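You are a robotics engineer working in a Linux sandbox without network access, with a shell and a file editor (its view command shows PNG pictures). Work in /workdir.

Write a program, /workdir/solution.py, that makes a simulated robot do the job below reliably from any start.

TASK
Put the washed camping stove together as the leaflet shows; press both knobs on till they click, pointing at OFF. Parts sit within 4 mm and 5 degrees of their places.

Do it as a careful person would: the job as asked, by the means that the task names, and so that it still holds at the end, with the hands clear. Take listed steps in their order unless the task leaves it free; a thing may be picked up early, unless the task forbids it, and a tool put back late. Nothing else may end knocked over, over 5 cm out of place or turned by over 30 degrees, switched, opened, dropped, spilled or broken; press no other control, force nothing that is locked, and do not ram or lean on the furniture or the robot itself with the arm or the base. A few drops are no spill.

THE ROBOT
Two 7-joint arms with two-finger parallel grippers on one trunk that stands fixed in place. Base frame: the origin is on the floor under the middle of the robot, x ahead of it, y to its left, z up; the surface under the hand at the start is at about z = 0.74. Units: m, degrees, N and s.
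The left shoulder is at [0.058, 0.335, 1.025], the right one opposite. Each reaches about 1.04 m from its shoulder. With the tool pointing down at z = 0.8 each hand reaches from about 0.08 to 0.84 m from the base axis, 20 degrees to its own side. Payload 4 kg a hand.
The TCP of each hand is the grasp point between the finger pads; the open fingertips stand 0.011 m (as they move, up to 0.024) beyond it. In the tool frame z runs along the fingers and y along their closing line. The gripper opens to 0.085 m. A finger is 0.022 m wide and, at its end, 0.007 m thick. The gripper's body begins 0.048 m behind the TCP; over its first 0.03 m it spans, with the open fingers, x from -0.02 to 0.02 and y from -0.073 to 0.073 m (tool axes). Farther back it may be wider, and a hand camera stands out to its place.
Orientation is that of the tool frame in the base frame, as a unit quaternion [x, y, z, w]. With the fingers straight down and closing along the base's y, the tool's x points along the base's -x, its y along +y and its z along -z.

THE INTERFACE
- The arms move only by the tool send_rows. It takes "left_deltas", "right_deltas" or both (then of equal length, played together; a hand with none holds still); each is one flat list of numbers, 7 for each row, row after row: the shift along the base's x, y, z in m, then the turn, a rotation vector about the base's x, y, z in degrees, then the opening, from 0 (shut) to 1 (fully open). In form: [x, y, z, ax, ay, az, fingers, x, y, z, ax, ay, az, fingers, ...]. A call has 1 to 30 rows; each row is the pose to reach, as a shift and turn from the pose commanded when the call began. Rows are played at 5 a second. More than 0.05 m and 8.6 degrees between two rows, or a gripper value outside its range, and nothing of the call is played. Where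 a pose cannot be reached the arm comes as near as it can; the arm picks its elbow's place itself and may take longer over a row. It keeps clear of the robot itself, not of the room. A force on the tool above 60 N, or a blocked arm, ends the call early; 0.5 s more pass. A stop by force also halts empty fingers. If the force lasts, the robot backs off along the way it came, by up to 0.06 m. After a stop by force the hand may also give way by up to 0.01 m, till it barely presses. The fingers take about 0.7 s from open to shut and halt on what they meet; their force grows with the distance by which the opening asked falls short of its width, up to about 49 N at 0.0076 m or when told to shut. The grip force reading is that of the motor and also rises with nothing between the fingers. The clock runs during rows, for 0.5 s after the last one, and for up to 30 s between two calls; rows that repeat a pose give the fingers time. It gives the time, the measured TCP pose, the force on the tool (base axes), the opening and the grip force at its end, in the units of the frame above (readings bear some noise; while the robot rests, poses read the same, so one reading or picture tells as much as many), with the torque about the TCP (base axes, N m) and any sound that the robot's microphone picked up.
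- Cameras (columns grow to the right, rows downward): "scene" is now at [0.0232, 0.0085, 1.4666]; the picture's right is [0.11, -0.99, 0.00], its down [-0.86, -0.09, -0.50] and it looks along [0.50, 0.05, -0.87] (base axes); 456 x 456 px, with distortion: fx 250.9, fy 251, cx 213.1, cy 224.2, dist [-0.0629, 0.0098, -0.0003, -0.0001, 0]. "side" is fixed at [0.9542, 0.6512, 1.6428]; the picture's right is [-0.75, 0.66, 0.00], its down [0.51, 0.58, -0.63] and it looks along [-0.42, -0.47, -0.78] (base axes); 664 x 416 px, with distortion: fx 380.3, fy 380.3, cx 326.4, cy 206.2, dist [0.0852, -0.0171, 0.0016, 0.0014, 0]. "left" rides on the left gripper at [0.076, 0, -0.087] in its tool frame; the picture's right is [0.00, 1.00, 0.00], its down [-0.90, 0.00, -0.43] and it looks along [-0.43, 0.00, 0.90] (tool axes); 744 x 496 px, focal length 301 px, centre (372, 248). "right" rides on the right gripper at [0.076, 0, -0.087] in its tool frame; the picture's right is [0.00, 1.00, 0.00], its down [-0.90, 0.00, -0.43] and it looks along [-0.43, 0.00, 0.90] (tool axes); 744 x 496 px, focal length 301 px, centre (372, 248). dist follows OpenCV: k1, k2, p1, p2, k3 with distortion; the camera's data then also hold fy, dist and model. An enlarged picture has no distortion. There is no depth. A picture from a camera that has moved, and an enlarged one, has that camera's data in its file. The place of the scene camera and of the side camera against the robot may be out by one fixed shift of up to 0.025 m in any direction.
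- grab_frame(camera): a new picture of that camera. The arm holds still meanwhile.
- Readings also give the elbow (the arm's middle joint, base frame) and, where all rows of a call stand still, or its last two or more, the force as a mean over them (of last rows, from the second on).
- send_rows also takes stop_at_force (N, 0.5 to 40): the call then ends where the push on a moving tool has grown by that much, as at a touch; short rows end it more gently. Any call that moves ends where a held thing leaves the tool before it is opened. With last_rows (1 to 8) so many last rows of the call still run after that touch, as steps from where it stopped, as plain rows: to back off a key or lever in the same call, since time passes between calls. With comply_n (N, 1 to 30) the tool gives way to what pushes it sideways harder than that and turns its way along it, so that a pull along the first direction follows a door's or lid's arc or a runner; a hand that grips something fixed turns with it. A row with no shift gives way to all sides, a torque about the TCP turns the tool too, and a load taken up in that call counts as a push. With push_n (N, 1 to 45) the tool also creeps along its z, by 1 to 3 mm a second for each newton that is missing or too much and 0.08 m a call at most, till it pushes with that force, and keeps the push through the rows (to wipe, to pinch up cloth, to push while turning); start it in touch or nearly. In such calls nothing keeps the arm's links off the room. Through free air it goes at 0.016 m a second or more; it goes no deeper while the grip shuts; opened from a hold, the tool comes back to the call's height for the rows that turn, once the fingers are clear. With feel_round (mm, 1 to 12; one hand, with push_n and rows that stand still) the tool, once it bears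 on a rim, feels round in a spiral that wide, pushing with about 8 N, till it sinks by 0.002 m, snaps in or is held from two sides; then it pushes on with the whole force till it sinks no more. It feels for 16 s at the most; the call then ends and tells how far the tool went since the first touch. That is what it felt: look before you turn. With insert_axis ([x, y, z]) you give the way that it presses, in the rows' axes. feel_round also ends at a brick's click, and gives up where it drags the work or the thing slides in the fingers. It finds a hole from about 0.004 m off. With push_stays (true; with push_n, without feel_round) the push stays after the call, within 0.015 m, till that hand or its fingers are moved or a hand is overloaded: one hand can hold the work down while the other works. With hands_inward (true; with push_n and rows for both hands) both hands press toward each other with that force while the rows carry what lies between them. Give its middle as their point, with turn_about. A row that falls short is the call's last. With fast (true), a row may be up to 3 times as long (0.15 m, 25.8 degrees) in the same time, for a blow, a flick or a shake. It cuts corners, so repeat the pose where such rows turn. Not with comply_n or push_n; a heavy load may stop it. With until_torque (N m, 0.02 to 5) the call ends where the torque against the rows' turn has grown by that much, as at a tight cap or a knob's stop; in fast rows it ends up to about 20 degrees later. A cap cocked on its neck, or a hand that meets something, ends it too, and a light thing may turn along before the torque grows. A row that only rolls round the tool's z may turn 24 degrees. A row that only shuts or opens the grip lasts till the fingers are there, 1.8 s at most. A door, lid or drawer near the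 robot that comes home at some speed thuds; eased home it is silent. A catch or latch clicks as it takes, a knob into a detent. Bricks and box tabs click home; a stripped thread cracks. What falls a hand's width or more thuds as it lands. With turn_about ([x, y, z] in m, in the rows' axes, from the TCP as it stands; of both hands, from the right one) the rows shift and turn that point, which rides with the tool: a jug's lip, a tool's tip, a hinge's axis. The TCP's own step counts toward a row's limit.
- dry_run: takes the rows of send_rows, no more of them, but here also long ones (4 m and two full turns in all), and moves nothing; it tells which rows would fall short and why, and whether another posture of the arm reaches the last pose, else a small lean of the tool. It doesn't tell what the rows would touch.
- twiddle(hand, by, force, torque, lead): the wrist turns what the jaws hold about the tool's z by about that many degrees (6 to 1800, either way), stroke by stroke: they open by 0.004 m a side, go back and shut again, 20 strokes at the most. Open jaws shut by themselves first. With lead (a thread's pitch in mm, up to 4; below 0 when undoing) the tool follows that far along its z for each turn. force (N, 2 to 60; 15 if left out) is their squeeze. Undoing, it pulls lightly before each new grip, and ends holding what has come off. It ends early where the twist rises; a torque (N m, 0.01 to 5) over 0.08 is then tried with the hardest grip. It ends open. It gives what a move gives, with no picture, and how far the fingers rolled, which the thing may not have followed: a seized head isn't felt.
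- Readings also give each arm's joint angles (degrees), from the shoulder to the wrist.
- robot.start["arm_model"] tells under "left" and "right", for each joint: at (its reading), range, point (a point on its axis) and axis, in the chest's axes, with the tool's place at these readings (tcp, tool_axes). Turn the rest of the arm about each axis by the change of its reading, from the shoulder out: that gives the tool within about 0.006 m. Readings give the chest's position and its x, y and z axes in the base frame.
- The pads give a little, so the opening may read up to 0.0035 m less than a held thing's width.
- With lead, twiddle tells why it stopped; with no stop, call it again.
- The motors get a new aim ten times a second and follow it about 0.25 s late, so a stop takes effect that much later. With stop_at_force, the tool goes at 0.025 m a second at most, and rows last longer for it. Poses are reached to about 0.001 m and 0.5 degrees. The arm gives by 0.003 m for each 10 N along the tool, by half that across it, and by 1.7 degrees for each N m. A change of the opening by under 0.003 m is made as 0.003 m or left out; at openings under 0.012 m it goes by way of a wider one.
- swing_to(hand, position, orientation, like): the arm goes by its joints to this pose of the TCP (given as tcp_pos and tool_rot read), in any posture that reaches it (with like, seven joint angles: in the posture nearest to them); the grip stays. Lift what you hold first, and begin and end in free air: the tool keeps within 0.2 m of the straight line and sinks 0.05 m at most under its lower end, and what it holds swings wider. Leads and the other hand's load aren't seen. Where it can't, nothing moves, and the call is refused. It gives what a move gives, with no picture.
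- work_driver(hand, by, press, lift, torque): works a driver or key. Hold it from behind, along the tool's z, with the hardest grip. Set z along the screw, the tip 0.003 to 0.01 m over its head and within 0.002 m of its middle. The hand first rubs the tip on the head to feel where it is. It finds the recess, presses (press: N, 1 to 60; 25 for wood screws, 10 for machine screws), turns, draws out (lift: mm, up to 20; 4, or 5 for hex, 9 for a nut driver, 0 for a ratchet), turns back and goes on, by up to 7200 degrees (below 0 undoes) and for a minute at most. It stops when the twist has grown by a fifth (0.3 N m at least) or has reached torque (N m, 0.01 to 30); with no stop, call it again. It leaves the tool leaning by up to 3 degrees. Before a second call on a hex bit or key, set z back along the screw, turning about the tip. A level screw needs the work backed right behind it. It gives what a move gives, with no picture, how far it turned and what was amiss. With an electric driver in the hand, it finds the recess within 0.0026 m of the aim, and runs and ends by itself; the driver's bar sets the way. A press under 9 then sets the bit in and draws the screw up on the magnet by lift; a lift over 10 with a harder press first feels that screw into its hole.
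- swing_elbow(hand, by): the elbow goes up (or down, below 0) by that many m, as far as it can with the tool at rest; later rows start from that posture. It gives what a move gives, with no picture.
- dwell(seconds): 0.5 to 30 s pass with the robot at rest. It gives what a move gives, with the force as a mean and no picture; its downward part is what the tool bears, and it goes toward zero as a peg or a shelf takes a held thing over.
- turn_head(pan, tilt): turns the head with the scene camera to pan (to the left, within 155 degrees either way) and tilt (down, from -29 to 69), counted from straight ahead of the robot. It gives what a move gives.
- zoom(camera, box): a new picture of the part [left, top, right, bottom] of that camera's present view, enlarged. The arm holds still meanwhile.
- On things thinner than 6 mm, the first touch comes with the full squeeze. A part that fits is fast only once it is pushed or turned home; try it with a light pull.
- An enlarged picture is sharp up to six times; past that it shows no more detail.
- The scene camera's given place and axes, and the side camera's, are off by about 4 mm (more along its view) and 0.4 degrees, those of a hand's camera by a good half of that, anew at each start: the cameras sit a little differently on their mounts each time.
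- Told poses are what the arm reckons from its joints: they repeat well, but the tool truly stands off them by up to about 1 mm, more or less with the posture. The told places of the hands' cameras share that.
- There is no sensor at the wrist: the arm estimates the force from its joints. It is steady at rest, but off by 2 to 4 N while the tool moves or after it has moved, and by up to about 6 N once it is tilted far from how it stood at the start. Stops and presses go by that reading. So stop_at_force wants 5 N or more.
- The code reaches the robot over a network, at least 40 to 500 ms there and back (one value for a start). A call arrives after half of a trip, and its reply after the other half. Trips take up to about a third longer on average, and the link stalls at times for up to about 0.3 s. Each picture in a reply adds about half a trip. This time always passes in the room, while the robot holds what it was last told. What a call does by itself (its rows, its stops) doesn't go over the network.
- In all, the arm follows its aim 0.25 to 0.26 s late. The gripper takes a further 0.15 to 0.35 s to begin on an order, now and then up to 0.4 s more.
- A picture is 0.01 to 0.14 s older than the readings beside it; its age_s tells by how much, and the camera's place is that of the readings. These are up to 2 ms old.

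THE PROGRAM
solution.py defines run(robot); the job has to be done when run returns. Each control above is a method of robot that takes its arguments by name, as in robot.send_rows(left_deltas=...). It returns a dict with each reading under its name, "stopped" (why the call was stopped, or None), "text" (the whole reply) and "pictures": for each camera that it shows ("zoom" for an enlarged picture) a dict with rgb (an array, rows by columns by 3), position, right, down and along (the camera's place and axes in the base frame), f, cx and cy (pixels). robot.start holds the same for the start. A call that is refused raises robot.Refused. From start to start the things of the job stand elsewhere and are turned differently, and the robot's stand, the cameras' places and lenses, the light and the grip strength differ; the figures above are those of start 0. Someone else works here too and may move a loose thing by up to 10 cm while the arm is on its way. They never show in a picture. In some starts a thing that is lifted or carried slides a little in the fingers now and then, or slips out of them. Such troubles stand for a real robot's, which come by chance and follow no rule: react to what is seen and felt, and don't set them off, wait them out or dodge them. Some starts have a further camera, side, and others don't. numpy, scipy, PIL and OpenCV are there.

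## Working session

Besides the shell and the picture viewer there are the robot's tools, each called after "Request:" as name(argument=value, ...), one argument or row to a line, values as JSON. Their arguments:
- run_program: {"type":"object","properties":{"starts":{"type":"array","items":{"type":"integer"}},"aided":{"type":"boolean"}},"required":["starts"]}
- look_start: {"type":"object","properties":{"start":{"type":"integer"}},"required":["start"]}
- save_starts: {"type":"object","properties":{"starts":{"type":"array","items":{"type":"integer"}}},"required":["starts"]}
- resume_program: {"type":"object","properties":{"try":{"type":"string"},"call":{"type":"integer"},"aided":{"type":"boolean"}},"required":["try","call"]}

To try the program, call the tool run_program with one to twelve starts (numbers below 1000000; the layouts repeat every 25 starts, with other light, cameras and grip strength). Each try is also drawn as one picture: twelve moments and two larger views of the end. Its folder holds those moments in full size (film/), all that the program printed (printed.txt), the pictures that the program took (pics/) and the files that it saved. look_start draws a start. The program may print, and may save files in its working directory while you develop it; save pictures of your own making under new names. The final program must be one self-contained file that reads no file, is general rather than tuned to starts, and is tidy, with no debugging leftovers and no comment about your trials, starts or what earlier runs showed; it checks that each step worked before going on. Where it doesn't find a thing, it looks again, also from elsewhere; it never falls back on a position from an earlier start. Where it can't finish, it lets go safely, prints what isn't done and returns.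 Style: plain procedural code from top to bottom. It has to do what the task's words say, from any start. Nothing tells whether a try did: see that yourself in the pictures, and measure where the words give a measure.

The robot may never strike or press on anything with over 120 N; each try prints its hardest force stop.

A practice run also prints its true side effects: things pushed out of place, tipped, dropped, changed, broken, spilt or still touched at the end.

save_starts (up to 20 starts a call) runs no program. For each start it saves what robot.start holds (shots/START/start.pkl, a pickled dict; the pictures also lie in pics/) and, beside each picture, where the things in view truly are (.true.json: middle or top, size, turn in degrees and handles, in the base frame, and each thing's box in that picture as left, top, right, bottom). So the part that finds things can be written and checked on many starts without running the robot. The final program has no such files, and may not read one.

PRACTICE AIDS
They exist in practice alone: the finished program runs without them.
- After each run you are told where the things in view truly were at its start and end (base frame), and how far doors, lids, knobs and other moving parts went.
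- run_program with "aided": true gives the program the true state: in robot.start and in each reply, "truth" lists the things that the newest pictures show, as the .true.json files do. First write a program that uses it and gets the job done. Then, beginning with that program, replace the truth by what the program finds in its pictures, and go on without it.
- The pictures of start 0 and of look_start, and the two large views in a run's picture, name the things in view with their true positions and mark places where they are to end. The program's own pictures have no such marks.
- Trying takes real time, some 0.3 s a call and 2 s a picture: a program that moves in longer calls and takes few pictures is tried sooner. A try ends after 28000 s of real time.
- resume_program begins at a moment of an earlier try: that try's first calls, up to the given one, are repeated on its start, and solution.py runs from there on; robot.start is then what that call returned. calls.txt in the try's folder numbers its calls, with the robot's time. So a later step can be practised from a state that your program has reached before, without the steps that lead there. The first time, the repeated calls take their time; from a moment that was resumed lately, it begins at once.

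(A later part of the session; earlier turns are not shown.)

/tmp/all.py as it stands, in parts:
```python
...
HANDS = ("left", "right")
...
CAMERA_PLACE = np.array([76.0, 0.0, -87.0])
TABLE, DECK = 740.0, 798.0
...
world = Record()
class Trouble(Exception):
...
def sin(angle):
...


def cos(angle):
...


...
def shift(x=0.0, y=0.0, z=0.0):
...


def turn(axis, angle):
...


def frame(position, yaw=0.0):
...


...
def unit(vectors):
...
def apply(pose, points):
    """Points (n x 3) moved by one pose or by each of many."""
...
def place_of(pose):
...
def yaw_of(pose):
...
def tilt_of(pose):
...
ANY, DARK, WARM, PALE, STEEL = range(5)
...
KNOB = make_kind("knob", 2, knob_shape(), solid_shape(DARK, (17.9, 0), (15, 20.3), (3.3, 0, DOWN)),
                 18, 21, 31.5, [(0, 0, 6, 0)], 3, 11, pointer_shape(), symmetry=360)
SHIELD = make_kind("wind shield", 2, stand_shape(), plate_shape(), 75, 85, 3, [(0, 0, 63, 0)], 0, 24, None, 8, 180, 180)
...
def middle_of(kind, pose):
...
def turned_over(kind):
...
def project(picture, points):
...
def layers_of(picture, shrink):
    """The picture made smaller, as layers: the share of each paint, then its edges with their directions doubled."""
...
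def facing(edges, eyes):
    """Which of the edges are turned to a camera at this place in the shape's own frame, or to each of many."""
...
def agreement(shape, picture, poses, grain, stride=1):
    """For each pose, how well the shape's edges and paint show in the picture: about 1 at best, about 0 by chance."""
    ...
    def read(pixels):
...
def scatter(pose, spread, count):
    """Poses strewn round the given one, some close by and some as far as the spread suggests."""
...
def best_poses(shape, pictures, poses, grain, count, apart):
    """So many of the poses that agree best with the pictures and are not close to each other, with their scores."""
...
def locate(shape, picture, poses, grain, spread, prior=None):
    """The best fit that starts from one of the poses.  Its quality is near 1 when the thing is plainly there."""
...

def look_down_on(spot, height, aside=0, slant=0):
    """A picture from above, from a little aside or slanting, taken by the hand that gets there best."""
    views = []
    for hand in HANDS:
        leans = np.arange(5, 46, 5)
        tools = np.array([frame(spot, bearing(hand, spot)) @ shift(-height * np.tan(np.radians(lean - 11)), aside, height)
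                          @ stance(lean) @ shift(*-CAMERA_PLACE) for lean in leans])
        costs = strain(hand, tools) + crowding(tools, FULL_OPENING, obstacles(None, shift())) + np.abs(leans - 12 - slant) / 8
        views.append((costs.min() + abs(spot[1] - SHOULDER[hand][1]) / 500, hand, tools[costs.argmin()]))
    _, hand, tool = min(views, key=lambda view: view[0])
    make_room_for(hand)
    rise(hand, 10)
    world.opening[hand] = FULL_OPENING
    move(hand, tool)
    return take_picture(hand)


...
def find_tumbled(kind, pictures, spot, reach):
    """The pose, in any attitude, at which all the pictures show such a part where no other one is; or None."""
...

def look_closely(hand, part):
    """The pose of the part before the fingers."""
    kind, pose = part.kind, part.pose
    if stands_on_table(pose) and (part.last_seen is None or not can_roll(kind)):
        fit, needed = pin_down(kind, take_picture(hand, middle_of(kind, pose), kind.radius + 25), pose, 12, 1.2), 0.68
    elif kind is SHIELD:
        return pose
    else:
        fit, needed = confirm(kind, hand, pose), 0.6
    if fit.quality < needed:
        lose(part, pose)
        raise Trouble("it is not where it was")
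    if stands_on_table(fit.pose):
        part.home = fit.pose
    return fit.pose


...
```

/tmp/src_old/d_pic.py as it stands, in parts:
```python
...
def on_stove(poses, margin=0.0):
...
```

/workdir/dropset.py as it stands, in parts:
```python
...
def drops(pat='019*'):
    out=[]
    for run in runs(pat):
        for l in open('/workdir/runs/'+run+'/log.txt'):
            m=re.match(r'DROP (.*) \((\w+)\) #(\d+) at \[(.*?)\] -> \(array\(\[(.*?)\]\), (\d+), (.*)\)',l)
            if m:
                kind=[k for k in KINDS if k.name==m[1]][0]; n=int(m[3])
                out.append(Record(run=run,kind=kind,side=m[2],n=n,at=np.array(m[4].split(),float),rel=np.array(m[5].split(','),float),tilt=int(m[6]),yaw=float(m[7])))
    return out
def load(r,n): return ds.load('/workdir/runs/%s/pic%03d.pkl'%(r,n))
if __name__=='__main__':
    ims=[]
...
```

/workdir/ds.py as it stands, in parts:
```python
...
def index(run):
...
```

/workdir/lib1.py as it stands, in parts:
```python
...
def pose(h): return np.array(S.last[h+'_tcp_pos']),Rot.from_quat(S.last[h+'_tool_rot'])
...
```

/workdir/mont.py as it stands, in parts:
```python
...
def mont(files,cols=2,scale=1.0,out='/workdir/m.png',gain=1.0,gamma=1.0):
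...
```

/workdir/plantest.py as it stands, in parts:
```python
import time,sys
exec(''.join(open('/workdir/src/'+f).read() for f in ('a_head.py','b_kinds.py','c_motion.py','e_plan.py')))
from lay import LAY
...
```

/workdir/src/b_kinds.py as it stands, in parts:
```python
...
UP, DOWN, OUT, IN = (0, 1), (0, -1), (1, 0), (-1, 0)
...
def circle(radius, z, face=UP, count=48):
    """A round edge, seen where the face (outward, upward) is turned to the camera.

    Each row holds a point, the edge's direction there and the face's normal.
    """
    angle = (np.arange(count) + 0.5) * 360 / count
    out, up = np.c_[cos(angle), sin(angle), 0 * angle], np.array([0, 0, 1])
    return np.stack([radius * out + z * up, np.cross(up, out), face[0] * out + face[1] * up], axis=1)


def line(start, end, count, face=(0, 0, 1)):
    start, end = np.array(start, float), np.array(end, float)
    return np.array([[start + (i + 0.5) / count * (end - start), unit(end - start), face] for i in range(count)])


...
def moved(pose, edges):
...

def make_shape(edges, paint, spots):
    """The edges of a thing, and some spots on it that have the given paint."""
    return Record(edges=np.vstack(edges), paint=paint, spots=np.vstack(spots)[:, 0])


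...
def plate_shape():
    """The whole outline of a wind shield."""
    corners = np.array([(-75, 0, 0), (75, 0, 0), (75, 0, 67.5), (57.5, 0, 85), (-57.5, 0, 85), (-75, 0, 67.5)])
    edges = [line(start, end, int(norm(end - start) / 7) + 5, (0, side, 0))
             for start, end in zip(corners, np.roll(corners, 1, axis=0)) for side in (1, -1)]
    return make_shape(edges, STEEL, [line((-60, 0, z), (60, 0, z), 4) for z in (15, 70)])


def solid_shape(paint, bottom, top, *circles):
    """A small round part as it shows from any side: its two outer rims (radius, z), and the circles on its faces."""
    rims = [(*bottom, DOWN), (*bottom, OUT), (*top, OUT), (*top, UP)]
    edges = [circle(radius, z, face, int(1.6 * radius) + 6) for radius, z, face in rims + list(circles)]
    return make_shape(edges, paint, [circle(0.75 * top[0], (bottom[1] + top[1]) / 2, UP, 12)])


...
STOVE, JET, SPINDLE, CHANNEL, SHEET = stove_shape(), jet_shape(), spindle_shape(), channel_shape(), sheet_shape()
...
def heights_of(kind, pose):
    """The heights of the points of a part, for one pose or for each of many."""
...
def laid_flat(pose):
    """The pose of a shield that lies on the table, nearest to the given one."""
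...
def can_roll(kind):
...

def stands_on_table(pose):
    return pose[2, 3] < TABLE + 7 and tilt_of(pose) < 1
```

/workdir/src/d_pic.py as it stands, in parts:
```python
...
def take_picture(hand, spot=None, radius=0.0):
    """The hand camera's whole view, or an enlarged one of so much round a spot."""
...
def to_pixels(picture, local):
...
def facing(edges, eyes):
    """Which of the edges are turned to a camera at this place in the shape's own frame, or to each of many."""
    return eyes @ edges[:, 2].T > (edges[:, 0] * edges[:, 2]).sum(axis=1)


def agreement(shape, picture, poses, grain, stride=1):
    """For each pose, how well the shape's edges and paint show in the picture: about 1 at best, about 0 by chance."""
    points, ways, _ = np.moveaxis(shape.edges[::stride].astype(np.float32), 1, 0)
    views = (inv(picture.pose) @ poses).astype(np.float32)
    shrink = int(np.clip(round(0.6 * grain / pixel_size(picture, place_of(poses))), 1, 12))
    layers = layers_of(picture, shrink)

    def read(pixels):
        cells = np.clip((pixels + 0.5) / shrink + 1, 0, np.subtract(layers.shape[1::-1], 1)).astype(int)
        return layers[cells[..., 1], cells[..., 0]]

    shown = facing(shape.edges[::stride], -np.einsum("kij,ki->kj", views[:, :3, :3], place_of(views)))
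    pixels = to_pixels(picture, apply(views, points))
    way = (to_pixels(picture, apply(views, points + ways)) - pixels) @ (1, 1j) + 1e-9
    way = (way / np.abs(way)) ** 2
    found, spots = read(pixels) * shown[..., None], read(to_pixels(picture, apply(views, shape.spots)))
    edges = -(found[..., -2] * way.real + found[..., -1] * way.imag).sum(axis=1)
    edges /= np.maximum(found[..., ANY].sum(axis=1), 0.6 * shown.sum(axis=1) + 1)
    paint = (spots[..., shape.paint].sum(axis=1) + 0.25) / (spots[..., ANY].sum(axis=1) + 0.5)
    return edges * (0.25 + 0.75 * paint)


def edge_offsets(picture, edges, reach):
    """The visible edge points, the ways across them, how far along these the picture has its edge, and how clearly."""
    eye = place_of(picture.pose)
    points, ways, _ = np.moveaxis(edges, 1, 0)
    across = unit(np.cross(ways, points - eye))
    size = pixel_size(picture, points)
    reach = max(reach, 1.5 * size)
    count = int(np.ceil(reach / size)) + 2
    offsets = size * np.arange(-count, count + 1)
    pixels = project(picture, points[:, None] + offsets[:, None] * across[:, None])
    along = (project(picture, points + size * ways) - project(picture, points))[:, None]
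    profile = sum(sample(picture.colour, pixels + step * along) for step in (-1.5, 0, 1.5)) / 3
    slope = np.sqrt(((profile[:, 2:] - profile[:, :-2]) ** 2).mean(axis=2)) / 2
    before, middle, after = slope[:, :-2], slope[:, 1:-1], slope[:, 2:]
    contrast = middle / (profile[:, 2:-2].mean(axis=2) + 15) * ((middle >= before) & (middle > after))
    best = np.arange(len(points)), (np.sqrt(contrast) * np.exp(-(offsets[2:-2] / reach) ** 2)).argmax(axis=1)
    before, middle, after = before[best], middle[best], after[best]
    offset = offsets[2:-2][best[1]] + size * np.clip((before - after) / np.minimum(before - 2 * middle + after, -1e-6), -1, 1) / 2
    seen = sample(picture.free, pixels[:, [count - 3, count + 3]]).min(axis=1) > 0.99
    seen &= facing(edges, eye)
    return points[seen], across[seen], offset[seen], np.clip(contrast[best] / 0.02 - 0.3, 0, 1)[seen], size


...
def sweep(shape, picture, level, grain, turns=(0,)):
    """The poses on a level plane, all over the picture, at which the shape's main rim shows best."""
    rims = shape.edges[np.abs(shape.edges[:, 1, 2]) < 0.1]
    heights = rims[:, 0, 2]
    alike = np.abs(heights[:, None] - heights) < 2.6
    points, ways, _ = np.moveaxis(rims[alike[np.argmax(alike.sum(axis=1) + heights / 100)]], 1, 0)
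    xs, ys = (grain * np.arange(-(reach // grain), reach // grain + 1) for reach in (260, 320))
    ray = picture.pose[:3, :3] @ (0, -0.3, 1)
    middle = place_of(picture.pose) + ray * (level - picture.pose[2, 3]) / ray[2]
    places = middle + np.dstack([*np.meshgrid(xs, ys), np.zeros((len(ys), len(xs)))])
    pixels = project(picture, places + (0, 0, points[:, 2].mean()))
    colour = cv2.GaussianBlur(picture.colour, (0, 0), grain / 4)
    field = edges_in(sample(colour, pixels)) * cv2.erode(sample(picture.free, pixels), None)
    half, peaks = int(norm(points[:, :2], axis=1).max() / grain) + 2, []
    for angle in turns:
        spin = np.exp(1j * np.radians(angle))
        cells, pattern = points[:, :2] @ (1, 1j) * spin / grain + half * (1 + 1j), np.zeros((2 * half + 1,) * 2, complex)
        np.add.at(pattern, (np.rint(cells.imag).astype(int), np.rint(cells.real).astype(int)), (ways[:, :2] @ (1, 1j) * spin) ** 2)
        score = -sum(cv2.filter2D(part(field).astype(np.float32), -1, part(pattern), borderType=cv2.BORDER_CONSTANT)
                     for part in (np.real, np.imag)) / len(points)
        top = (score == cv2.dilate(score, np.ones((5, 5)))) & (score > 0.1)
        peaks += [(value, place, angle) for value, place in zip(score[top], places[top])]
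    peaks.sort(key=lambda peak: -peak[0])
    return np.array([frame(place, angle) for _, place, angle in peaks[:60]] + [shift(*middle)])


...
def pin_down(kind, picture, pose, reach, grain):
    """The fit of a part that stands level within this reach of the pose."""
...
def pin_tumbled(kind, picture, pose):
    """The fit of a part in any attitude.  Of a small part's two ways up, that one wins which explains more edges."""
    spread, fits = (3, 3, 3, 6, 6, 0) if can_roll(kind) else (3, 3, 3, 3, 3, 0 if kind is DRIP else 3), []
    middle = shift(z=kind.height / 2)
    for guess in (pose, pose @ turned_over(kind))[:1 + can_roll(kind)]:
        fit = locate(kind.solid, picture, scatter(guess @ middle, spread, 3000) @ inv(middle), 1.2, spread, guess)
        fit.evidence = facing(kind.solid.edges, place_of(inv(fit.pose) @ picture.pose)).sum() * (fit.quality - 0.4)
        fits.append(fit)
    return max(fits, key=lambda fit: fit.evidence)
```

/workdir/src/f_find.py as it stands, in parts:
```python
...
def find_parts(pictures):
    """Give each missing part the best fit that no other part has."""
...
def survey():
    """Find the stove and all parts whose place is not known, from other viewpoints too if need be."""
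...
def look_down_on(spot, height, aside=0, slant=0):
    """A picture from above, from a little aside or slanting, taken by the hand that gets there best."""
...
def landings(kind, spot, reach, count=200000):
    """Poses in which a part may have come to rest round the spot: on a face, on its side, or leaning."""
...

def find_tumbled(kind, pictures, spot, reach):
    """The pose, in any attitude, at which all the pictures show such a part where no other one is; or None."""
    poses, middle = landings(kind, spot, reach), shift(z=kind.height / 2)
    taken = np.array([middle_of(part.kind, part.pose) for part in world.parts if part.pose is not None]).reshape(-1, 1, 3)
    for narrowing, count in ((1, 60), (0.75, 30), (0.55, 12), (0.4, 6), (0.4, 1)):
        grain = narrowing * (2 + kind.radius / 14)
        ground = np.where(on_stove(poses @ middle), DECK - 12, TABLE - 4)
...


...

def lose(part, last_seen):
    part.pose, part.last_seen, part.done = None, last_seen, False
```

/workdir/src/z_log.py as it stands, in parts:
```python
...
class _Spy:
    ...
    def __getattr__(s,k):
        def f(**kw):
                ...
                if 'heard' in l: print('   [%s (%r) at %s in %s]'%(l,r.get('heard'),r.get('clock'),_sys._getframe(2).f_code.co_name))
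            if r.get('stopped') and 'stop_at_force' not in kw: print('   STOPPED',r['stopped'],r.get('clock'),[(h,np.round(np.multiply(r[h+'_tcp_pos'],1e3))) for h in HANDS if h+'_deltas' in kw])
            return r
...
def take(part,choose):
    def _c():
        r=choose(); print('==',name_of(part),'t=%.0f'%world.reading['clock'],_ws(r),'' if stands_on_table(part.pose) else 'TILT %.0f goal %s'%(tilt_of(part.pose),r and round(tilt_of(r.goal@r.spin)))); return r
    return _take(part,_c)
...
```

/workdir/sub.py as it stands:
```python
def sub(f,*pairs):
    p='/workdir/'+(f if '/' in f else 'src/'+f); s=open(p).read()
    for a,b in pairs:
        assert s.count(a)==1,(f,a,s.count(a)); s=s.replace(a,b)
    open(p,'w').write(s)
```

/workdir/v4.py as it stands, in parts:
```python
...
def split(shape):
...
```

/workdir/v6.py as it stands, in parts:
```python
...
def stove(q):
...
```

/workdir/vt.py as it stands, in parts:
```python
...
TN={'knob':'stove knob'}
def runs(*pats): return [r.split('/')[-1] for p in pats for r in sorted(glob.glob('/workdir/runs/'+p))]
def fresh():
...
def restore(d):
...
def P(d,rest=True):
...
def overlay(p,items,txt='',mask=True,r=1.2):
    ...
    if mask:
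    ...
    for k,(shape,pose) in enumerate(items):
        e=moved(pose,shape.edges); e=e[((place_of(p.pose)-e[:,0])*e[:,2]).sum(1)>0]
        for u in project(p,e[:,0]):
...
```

View /workdir/m.png

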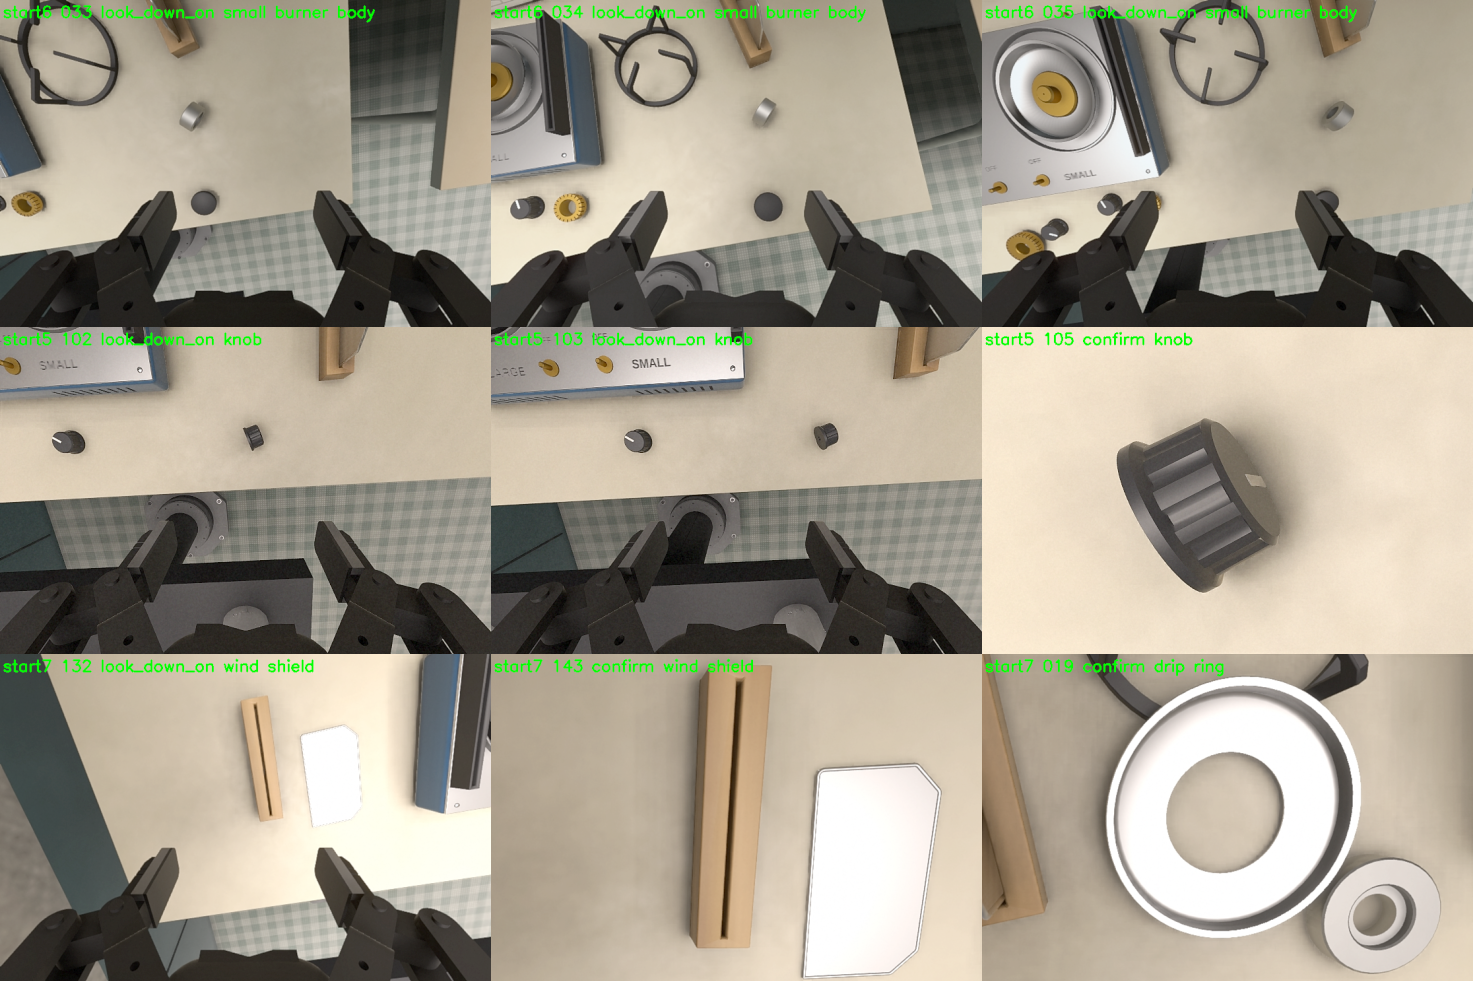

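```bash
cd /workdir; cat dropset.py; cat > bench.py <<'E'
from vt import *
import re
def episodes(pats=('020*','025*','026*')):
    out=[]
    for run in runs(*pats):
        R='runs/'+run; idx=ds.index('/workdir/'+R); log=open(R+'/log.txt').read()
        ns=[int(n) for n in re.findall(r'DROP.*?#(\d+)' if run[:3]=='020' else r'found #(\d+)',log)]
        last=None
        for n in ns:
            if not all(idx[k][1].startswith('look_down_on') for k in (n-2,n-1,n)): continue
            d=pickle.load(open(idx[n][0],'rb')); s=d['state']
            if s['part'] is None: continue
            fresh(); kind=world.parts[s['part']].kind
            known=[p[0] for i,p in enumerate(s['parts']) if p[0] is not None and i!=s['part'] and world.parts[i].kind is kind]
            T=[t for k in (n,n-1,n-2) for t in pickle.load(open(idx[k][0],'rb'))['truth'] if t['name']==TN.get(kind.name,kind.name)]
            T=[t for t in T if all(norm(middle_of(kind,q)-np.array(t['centre'])*1e3)>8 for q in known)]
            if not T or T[0]['centre'][2]<.7: continue
            c=np.array(T[0]['centre'])*1e3
            if last is not None and norm(c-last)<3: continue
            last=c
            cams=[pickle.load(open(idx[k][0],'rb')) for k in (n-2,n)]
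            spot=np.mean([place_of(x['tool']@shift(*CAMERA_PLACE)) for x in cams],axis=0)
            out.append(dict(run=run,n=n,files=[idx[k][0] for k in (n-2,n-1,n)],kind=kind.name,c=c,tilt=T[0]['tilt'],spot=np.r_[spot[:2],740]))
    return out
def load(e):
    D=[ds.load(f) for f in e['files']]; part=restore(D[-1]); part.pose=None
    for p in world.parts:
        if p.kind is SHIELD and p.home is None: p.home=p.pose
    return part,[P(d,False) for d in D]
if __name__=='__main__':
    E=episodes(); pickle.dump(E,open('cache/eps.pkl','wb')); print(len(E))
    import collections
    print(collections.Counter((e['kind'].split()[-1],'table' if e['c'][2]<792 else 'stove',0 if e['tilt']<3 else 180 if e['tilt']>170 else 90 if 80<e['tilt']<100 else 30) for e in E))
    print(np.round(sorted(norm(e['c'][:2]-e['spot'][:2]) for e in E)))
E
python3 bench.py
```

```text
from vt import *
import re
def drops(pat='019*'):
    out=[]
    for run in runs(pat):
        for l in open('/workdir/runs/'+run+'/log.txt'):
            m=re.match(r'DROP (.*) \((\w+)\) #(\d+) at \[(.*?)\] -> \(array\(\[(.*?)\]\), (\d+), (.*)\)',l)
            if m:
                kind=[k for k in KINDS if k.name==m[1]][0]; n=int(m[3])
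                out.append(Record(run=run,kind=kind,side=m[2],n=n,at=np.array(m[4].split(),float),rel=np.array(m[5].split(','),float),tilt=int(m[6]),yaw=float(m[7])))
    return out
def load(r,n): return ds.load('/workdir/runs/%s/pic%03d.pkl'%(r,n))
if __name__=='__main__':
    ims=[]
    for d in drops():
        if d.tilt>40 and d.kind is not SHIELD:
            p=P(load(d.run,d.n-1)); c=apply(world.stove,d.rel[None]); u=project(p,c)[0].astype(int); h=int(max(45,(d.kind.radius+15)/pixel_size(p,c)))
            im=np.pad(p.d['shot']['rgb'][:,:,::-1],((200,200),(200,200),(0,0)))[u[1]+200-h:u[1]+200+h,u[0]+200-h:u[0]+200+h]
            im=cv2.resize(im,(300,300),interpolation=cv2.INTER_CUBIC); cv2.putText(im,'%s %d %s %d'%(d.run[9:],d.n,d.kind.name[-12:],d.tilt),(3,16),0,.55,(0,255,0),2); ims.append(im)
    mont(ims,5)
112
Counter({('ring', 'table', 0): 18, ('shield', 'table', 90): 9, ('knob', 'table', 0): 8, ('body', 'stove', 30): 7, ('cap', 'table', 0): 7, ('ring', 'stove', 0): 5, ('cap', 'table', 180): 5, ('support', 'stove', 30): 5, ('ring', 'stove', 30): 5, ('support', 'table', 0): 5, ('ring', 'table', 180): 4, ('knob', 'table', 90): 4, ('knob', 'table', 180): 4, ('shield', 'table', 0): 4, ('body', 'table', 0): 4, ('ring', 'table', 30): 3, ('body', 'table', 90): 3, ('shield', 'table', 30): 2, ('cap', 'table', 30): 2, ('support', 'table', 30): 2, ('body', 'stove', 0): 1, ('cap', 'stove', 30): 1, ('cap', 'stove', 180): 1, ('body', 'table', 30): 1, ('body', 'table', 180): 1, ('knob', 'stove', 0): 1})
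[  3.   4.   4.   5.   5.   6.   6.   6.   6.   6.   6.   6.   7.   7.   7.   8.   8.   8.   8.   9.  11.  11.  12.  12.  12.  12.  12.  13.  13.  13.  13.  14.  16.  16.  17.  17.  17.  18.  18.
  20.  20.  21.  22.  22.  22.  23.  24.  25.  25.  25.  27.  32.  32.  33.  37.  37.  38.  40.  41.  43.  43.  45.  45.  46.  47.  48.  52.  52.  54.  57.  58.  60.  64.  65.  66.  67.  67.  69.
  69.  69.  70.  71.  72.  74.  75.  76.  76.  76.  78.  79.  79.  81.  82.  84.  92.  97.  97.  98. 100. 104. 111. 113. 119. 127. 129. 135. 137. 145. 152. 159. 240. 656.]
```

```bash
cd /workdir; rm -rf src_v25; cp -r src src_v25; cat > b1.py <<'E'
import os; os.environ['OMP_NUM_THREADS']=os.environ['OPENBLAS_NUM_THREADS']='1'
import bench,vt
from bench import *
from multiprocessing import Pool
cv2.setNumThreads(1)
E=[e for e in pickle.load(open('cache/eps.pkl','rb')) if norm(e['c'][:2]-e['spot'][:2])<170 and not(e['kind']=='wind shield' and e['tilt']<3)]
def one(e):
    part,ps=load(e); t=time.process_time(); last=[]
    bp=vt.best_poses
    def spy(*a): r=bp(*a); last[:]=r; return r
    vt.best_poses=spy
    find_tumbled(part.kind,ps,e['spot'],55); vt.best_poses=bp
    f=last[0]; err=middle_of(part.kind,f.pose)-e['c']; tl=tilt_of(f.pose)
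    ok=norm(err)<7 and min(abs(tl-e['tilt']),abs(180-tl-e['tilt']))<15
    return ok,abs(tl-e['tilt'])<15 or part.kind is SHIELD,f.score,err,tl,time.process_time()-t,place_of(inv(world.stove)@f.pose)
if __name__=='__main__':
    with Pool(2) as p: R=p.map(one,E)
    for e,r in zip(E,R):
        if not r[0]: print(e['run'],e['n'],e['kind'],'tilt',e['tilt'],'z %.0f'%e['c'][2],'d %.0f'%norm(e['c'][:2]-e['spot'][:2]),'-> s%.2f'%r[2],r[3].round(),'tilt %.0f'%r[4],r[6].round())
    print(len(E),'ok',sum(r[0] for r in R),'flip ok',sum(r[0] and r[1] for r in R),'cpu %.1f'%np.mean([r[5] for r in R]))
    print('true scores',np.percentile([r[2] for r in R if r[0]],(0,5,10,25,50)).round(2).tolist())
E
time python3 b1.py
```

```text
020_start3 45 pan support tilt 111 z 796 d 111 -> s0.67 [  3. -45.  16.] tilt 67 [  7. 288.   3.]
020_start3 53 knob tilt 0 z 750 d 52 -> s0.89 [-27.  73.   5.] tilt 2 [-185.   34.  -54.]
020_start4 24 large burner body tilt 90 z 768 d 13 -> s0.61 [  18. -118.   -2.] tilt 106 [-120.   38.  -29.]
025_start113 75 wind shield tilt 90 z 741 d 14 -> s0.76 [53. 45. 44.] tilt 174 [ -16. -191.   30.]
026_start1 37 large burner body tilt 90 z 768 d 25 -> s0.75 [  40. -155.    4.] tilt 104 [-125.  117.  -24.]
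026_start2 91 knob tilt 0 z 750 d 4 -> s0.83 [-88. -15.   6.] tilt 76 [-280.  306.  -44.]
026_start5 103 knob tilt 90 z 756 d 13 -> s0.81 [-90. 106.   5.] tilt 75 [-279. -207.  -39.]
026_start5 113 knob tilt 90 z 756 d 16 -> s0.83 [-75.  91.   9.] tilt 75 [-278. -216.  -35.]
026_start6 35 small burner body tilt 90 z 760 d 45 -> s0.58 [-136.   17.  -12.] tilt 4 [-224. -443.  -60.]
026_start7 104 knob tilt 180 z 751 d 137 -> s0.78 [  75. -101.    5.] tilt 3 [-198.  -80.  -52.]
026_start7 132 wind shield tilt 90 z 741 d 32 -> s0.73 [  72. -122.   48.] tilt 8 [  6. 194. -51.]
106 ok 95 flip ok 86 cpu 3.4
true scores [0.66, 0.71, 0.72, 0.77, 0.82]
real	3m16.537s
user	5m50.112s
sys	0m16.984s
```

```bash
cd /workdir; python3 - <<'E'
from sub import sub
sub('b_kinds.py',('''    Each row holds a point, the edge's direction there and the face's normal.
    """''','''    Each row holds a point, the edge's direction there and two normals.  An edge shows where just one of these is
    turned to the camera; the second is zero except on a flank.
    """'''),
('''np.cross(up, out), face[0] * out + face[1] * up], axis=1)''','''np.cross(up, out), face[0] * out + face[1] * up, 0 * out], axis=1)'''),
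('''def line(start, end, count, face=(0, 0, 1)):''','''def line(start, end, count, face=(0, 0, 1), next_face=(0, 0, 0)):'''),
('''unit(end - start), face] for''','''unit(end - start), face, next_face] for'''),
('''def make_shape(edges, paint, spots):
    """The edges of a thing, and some spots on it that have the given paint."""
    return Record(edges=np.vstack(edges), paint=paint, spots=np.vstack(spots)[:, 0])
''','''def flank(bottom, top):
    """The straight outline of a round part between two rims (radius, z)."""
    edge = line((bottom[0], 0, bottom[1]), (top[0], 0, top[1]), 4, (cos(10), sin(10), 0), (cos(10), -sin(10), 0))
    return np.vstack([moved(turn("z", angle), edge) for angle in range(0, 360, 20)])


def make_shape(edges, paint, spots, balance=0.0):
    """The edges of a thing, and some spots on it that have the given paint.

    With balance, edges that run across most of the others count for more.
    """
    return Record(edges=np.vstack(edges), paint=paint, spots=np.vstack(spots)[:, 0], balance=balance)
'''),
('''(60, 0, z), 4) for z in (15, 70)])''','''(60, 0, z), 4) for z in (15, 70)], 0.9)'''),
('''    return make_shape(edges, paint, [circle(0.75 * top[0], (bottom[1] + top[1]) / 2, UP, 12)])''',
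'''    return make_shape(edges + [flank(bottom, top)], paint, [circle(0.75 * top[0], (bottom[1] + top[1]) / 2, UP, 12)], 0.9)'''))
sub('d_pic.py',('''    return eyes @ edges[:, 2].T > (edges[:, 0] * edges[:, 2]).sum(axis=1)''','''    first, second = (eyes @ edges[:, face].T > (edges[:, 0] * edges[:, face]).sum(axis=1) for face in (2, 3))
    return first != second'''),
("points, ways, _ = np.moveaxis(shape.edges[::stride]","points, ways, *_ = np.moveaxis(shape.edges[::stride]"),
("points, ways, _ = np.moveaxis(edges, 1, 0)","points, ways, *_ = np.moveaxis(edges, 1, 0)"),
("points, ways, _ = np.moveaxis(rims","points, ways, *_ = np.moveaxis(rims"),
('''    found, spots = read(pixels) * shown[..., None], read(to_pixels(picture, apply(views, shape.spots)))
''','''    usual = (way * shown).sum(axis=1, keepdims=True) / (shown.sum(axis=1, keepdims=True) + 1)
    weights = shown / (1 + shape.balance * (way * usual.conj()).real)
    found, spots = read(pixels) * weights[..., None], read(to_pixels(picture, apply(views, shape.spots)))
'''),("0.6 * shown.sum(axis=1) + 1)","0.6 * weights.sum(axis=1) + 1)"))
E
grep -n "edges\[:, *[12]" src/*.py; sed -i 's/e=e\[((place_of(p.pose)-e\[:,0\])\*e\[:,2\]).sum(1)>0\]/e=e[facing(e,place_of(p.pose))]/' vt.py; python3 b1.py
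```

```text
src/d_pic.py:182:    rims = shape.edges[np.abs(shape.edges[:, 1, 2]) < 0.1]
020_start3 45 pan support tilt 111 z 796 d 111 -> s0.67 [  3. -45.  16.] tilt 67 [  7. 288.   3.]
020_start3 53 knob tilt 0 z 750 d 52 -> s0.87 [-27.  73.   5.] tilt 4 [-185.   34.  -53.]
026_start6 35 small burner body tilt 90 z 760 d 45 -> s0.57 [-137.   17.  -12.] tilt 1 [-225. -443.  -60.]
026_start7 104 knob tilt 180 z 751 d 137 -> s0.75 [  75. -101.    6.] tilt 3 [-198.  -80.  -52.]
106 ok 102 flip ok 93 cpu 3.7
true scores [0.63, 0.7, 0.71, 0.75, 0.81]
```

```bash
cd /workdir; cat > x4.py <<'E'
from bench import *
E=pickle.load(open('cache/eps.pkl','rb'))
ims=[]
for e in E:
    if 80<e['tilt']<100 and e['kind']!='wind shield':
        part,ps=load(e); k=part.kind
        poses=np.array([frame(e['c'],y)@turn('y',t)@shift(z=-k.height/2) for y in range(0,360,5) for t in (82,90)])
        f=best_poses(k.solid,ps,poses,1.5,1,1)[0]
        print(e['run'],e['n'],k.name,[[round(float(agreement(k.solid,p,f.pose[None],g)[0]),2) for p in ps] for g in (1.5,2+k.radius/14)])
        if 'small' in k.name:
            for p in ps:
                u=project(p,e['c'][None])[0].astype(int); h=40
                c=p.colour[u[1]-h:u[1]+h,u[0]-h:u[0]+h]; L=layers_of(p,1)[u[1]-h+1:u[1]+h+1,u[0]-h+1:u[0]+h+1]
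                im=cv2.resize(c[:,:,::-1].astype(np.uint8),None,fx=5,fy=5,interpolation=cv2.INTER_CUBIC)
                ed=moved(f.pose,k.solid.edges); ed=ed[facing(ed,place_of(p.pose))]
                for q in project(p,ed[:,0]): cv2.circle(im,tuple(((q-u+h+.5)*5).astype(int)),1,(255,0,255),-1)
                ims+=[im,cv2.resize(np.dstack([np.hypot(L[...,-1],L[...,-2]),L[...,STEEL]*0,L[...,WARM]])*255,None,fx=5,fy=5).astype(np.uint8)]
mont(ims[::2]+ims[1::2],3)
E
python3 x4.py
```

```text
020_start19 54 knob [[0.84, 0.65, 0.66], [0.8, 0.57, 0.54]]
020_start4 24 large burner body [[0.39, 0.53, 0.63], [0.32, 0.47, 0.45]]
025_start103 95 knob [[0.64, 0.78, 0.63], [0.5, 0.76, 0.44]]
026_start1 37 large burner body [[0.55, 0.75, 0.65], [0.34, 0.58, 0.51]]
026_start5 103 knob [[0.52, 0.69, 0.59], [0.51, 0.71, 0.55]]
026_start5 113 knob [[0.61, 0.78, 0.53], [0.51, 0.8, 0.58]]
026_start6 35 small burner body [[0.6, 0.59, 0.54], [0.47, 0.44, 0.58]]
```

View /workdir/m.png

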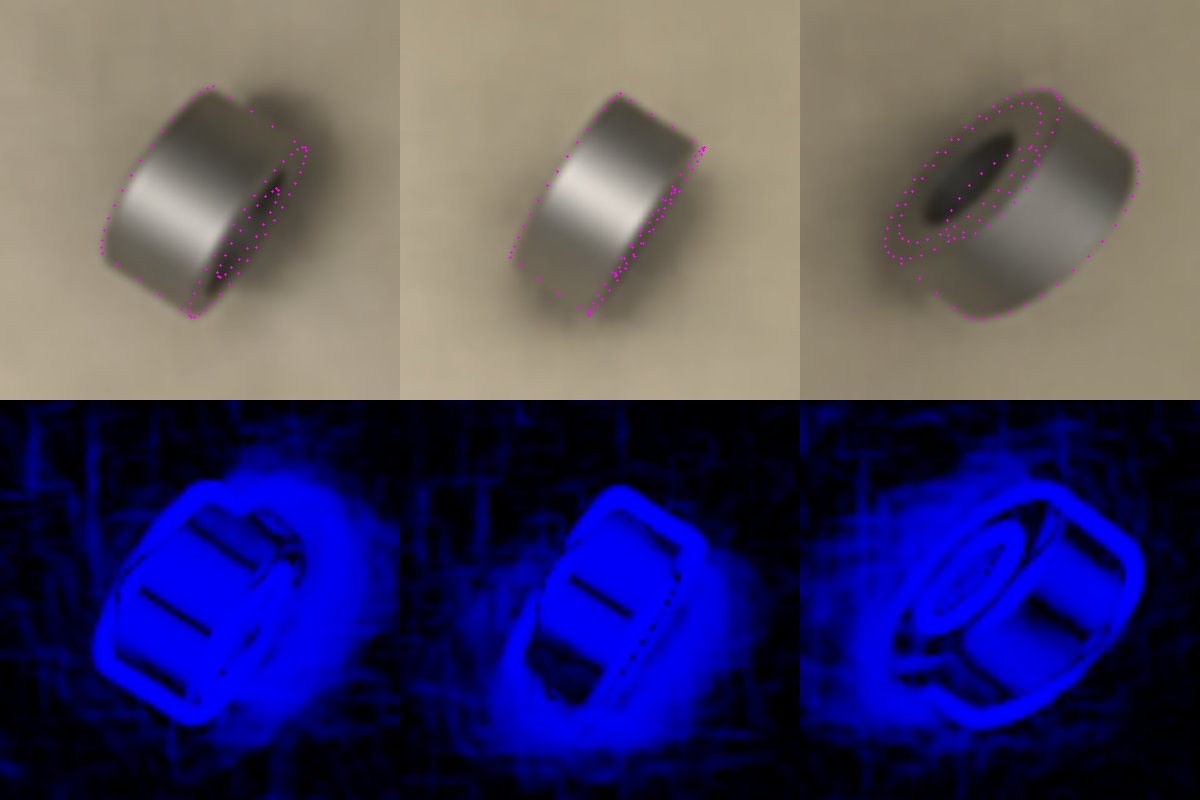

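```bash
cd /workdir; cat > b2.py <<'E'
import os; os.environ['OMP_NUM_THREADS']=os.environ['OPENBLAS_NUM_THREADS']='1'
from vt import *
from multiprocessing import Pool
cv2.setNumThreads(1)
def items(pats,words,step=1):
    out=[]
    for run in runs(*pats):
        for f,t in ds.index('/workdir/runs/'+run):
            if t.split()[0] in words and any(w in t for w in ('knob','cap','flame','body')): out.append(f)
    return out[::step]
def one(f):
    d=ds.load(f); p=P(d); k=p.part.kind
    T=[t for t in d['truth'] if t['name']==TN.get(k.name,k.name)]
    if not T: return
    t=min(T,key=lambda t:norm(project(p,np.array([t['centre']])*1e3)[0]-p.size/2)); c=np.array(t['centre'])*1e3
    if norm(project(p,c[None])[0]-p.size/2)>70: return
    poses=np.array([frame(c,y)@turn('y',82 if k is KNOB and t['tilt']==90 else t['tilt'])@shift(z=-k.height/2) for y in range(0,360,5)])
    g=best_poses(k.solid,[p],poses,2,1,1)[0].pose
    spread=(3,3,3,6,6,0); m=shift(z=k.height/2); r=[]
    for guess in (g,g@turned_over(k)):
        fit=locate(k.solid,p,scatter(guess@m,spread,3000)@inv(m),1.2,spread,guess)
        r+=[fit.quality,facing(k.solid.edges,place_of(inv(fit.pose)@p.pose)).sum(),agreement(k.solid,p,fit.pose[None],1.2)[0]]
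    return f[14:],k.name.split()[-1],t['tilt'],r
if __name__=='__main__':
    F=items(sys.argv[1].split(','),('confirm',))+items(('025*',),('look_closely',))
    with Pool(2) as p: R=[r for r in p.map(one,F) if r]
    pickle.dump(R,open('cache/flip.pkl','wb'))
E
python3 b2.py '025*,026*'; cat > b2r.py <<'E'
import pickle,numpy as np
R=pickle.load(open('cache/flip.pkl','rb'))
for k in ('body','ring','cap','knob'):
  for nm,lo,hi in (('up',0,45),('side',45,135),('down',135,181)):
    S=[r for r in R if r[1]==k and lo<=r[2]<hi]
    if not S: continue
    A=np.array([r[3] for r in S]); q1,n1,a1,q2,n2,a2=A.T
    s1,s2=2*q1-a1,2*q2-a2
    wr=lambda u,v,th:int((n1*(u-th)<n2*(v-th)).sum())
    print(k,nm,len(S),'q true %.2f min %.2f flip %.2f  n %.0f %.0f'%(q1.mean(),q1.min(),q2.mean(),n1.mean(),n2.mean()),'wrong: abs.4',wr(q1,q2,.4),'rel',[wr(q1,q2,f*np.maximum(q1,q2)) for f in (.5,.6,.7,.8,.9)],'share',[wr(s1,s2,f*np.maximum(s1,s2)) for f in (.4,.5,.6,.7,.8)],'q',int((q1<q2).sum()))
E
python3 b2r.py
```

```text
body up 31 q true 0.91 min 0.87 flip 0.79  n 139 109 wrong: abs.4 0 rel [0, 0, 0, 0, 0] share [0, 0, 0, 0, 0] q 0
body down 4 q true 0.87 min 0.85 flip 0.63  n 116 150 wrong: abs.4 0 rel [0, 0, 0, 0, 0] share [0, 0, 0, 0, 0] q 0
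ring up 67 q true 0.81 min 0.73 flip 0.58  n 110 140 wrong: abs.4 0 rel [0, 0, 0, 0, 0] share [0, 0, 0, 0, 0] q 0
ring down 2 q true 0.86 min 0.84 flip 0.87  n 150 126 wrong: abs.4 0 rel [0, 0, 1, 1, 1] share [1, 1, 1, 1, 2] q 1
cap up 45 q true 0.96 min 0.89 flip 0.79  n 86 112 wrong: abs.4 7 rel [4, 0, 0, 0, 0] share [16, 9, 4, 1, 1] q 0
knob up 34 q true 0.88 min 0.68 flip 0.67  n 65 78 wrong: abs.4 0 rel [0, 0, 0, 0, 0] share [0, 0, 0, 0, 0] q 0
knob side 10 q true 0.80 min 0.74 flip 0.58  n 69 85 wrong: abs.4 0 rel [0, 0, 0, 0, 0] share [1, 0, 0, 0, 0] q 0
knob down 9 q true 0.87 min 0.79 flip 0.52  n 82 66 wrong: abs.4 0 rel [0, 0, 0, 0, 0] share [0, 0, 0, 0, 0] q 0
```

```bash
cd /workdir; python3 - <<'E'
from sub import sub
sub('d_pic.py',('''        fit.evidence = facing(kind.solid.edges, place_of(inv(fit.pose) @ picture.pose)).sum() * (fit.quality - 0.4)
        fits.append(fit)
    return max(fits, key=lambda fit: fit.evidence)
''','''        fit.edges = facing(kind.solid.edges, place_of(inv(fit.pose) @ picture.pose)).sum()
        fits.append(fit)
    chance = 0.63 * max(fit.quality for fit in fits)
    return max(fits, key=lambda fit: fit.edges * (fit.quality - chance))
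'''),('''        fit = locate(kind.solid, picture, scatter(guess @ middle''','''        fit = locate(kind.solid, picture, scatter(guess @ middle'''))
p='src/f_find.py'; s=open(p).read()
a=s.index('def find_tumbled'); b=s.index('def lose')
s=s[:a]+'''def find_tumbled(kind, pictures, poses):
    """The pose, in any attitude, at which all the pictures show such a part best where no other one is; or None."""
    middle, others = shift(z=kind.height / 2), [part for part in world.parts if part.pose is not None]
    for narrowing, count in ((1, 60), (0.75, 30), (0.55, 12), (0.4, 6), (0.4, 1)):
        grain, middles = narrowing * (2 + kind.radius / 14), poses @ middle
        likely = heights_of(kind, poses).min(axis=1) > np.where(on_stove(middles), DECK - 12, TABLE - 4)
        for other in others:
            likely &= norm(place_of(middles) - middle_of(other.kind, other.pose), axis=1) > (7 if other.done else 16)
        fits = best_poses(kind.solid, pictures, poses[likely], grain, count, grain)
        spread = np.repeat((0.7 * grain, 0.8 * np.degrees(grain / kind.radius)), 3)
        poses = np.concatenate([scatter(fit.pose @ middle, spread, 9000 // count) for fit in fits]) @ inv(middle)
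    return fits[0].pose if fits[0].score > 0.45 else None


def confirm(kind, hand, pose):
    """The fit of a part at this pose in an enlarged picture; one that rests on the table is fitted as doing so."""
    picture = take_picture(hand, middle_of(kind, pose), kind.radius + 20)
    fit = pin_tumbled(kind, picture, pose)
    if kind is SHIELD and heights_of(kind, fit.pose).max() < TABLE + 10:
        spread = (3, 0, 3, 0, 2, 0)
        return locate(kind.solid, picture, scatter(laid_flat(fit.pose), spread, 1000), 1.2, spread)
    if kind is not SHIELD and upright_on_table(fit.pose):
        level = pin_down(kind, picture, frame((*place_of(fit.pose)[:2], TABLE), yaw_of(fit.pose)), 4, 1.2)
        return level if level.quality > fit.quality - 0.05 else fit
    return fit


def search(part):
    """Find a part again that is not where it was: near there however it lies, or else standing anywhere."""
    if part.last_seen is not None:
        kind, spot = part.kind, np.r_[place_of(part.last_seen)[:2], TABLE]
        pictures = [look_down_on(spot, 320, aside, slant) for aside, slant in ((-120, 0), (0, 25), (120, 0))]
        find_parts(pictures)
        standing = np.empty((0, 4, 4)) if part.pose is None else scatter(part.pose, (2, 1, 1, 2, 1, 1), 1000)
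        if kind is SHIELD and len(standing) and best_poses(SHEET, pictures, standing, 1.5, 1, 1)[0].score > 0.55:
            return
        part.pose = None
        for reach in (55, 140):
            guess = find_tumbled(kind, pictures, np.concatenate([standing, landings(kind, spot, reach)]))
            if guess is not None:
                view = look_down_on(middle_of(kind, guess), 260, np.copysign(70, guess[1, 3] - world.stove[1, 3]))
                fit = confirm(kind, view.hand, guess)
                if fit.quality > 0.6:
                    part.pose = fit.pose
                    return
    part.tries += 8
    survey()


'''+s[b:]
open(p,'w').write(s)
sub('b_kinds.py',('''def stands_on_table(pose):
    return pose[2, 3] < TABLE + 7 and tilt_of(pose) < 1
''','''def upright_on_table(pose):
    return pose[2, 3] < TABLE + 12 and tilt_of(pose) < 10
'''))
for f in ('g_job.py','z_log.py'):
    s=open('src/'+f).read().replace('stands_on_table','upright_on_table'); open('src/'+f,'w').write(s)
sub('g_job.py',("    if upright_on_table(pose) and (part.last_seen is None or not can_roll(kind)):","    if upright_on_table(pose) and (part.last_seen is None or kind is SHIELD):"))
sub('z_log.py',("            if r.get('stopped') and","            if k=='send_rows' and 'short' in r['text']: print('   SHORT',[l for l in r['text'].split('\\n') if 'short' in l][:2],[(h,r[h+'_joint angles'],np.round(np.multiply(r[h+'_tcp_pos'],1e3))) for h in HANDS if h+'_deltas' in kw])\n            if r.get('stopped') and"))
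sub('./b1.py',("find_tumbled(part.kind,ps,e['spot'],55)","find_tumbled(part.kind,ps,landings(part.kind,e['spot'],55))"))
E
grep -n "^--\|fell short" runs/026_start4/log.txt | sed -n 8,22p
```

```text
45:-- call 121 large flame ring (left)
48:-- call 133 large flame ring (left)
54:-- call 141 large flame ring (left)
57:-- call 153 large flame ring (left)
62:-- call 166 large flame ring (left)
65:-- call 178 large flame ring (left)
73:-- call 192 small flame ring (right)
78:-- call 203 small flame ring (right)
81:-- call 215 small flame ring (right)
87:The small flame ring (right): the right arm fell short of its goal
89:-- call 230 small flame ring (right)
93:-- call 244 small flame ring (right)
99:The small flame ring (right): the right arm fell short of its goal
101:-- call 260 small flame ring (right)
105:-- call 274 small flame ring (right)
```

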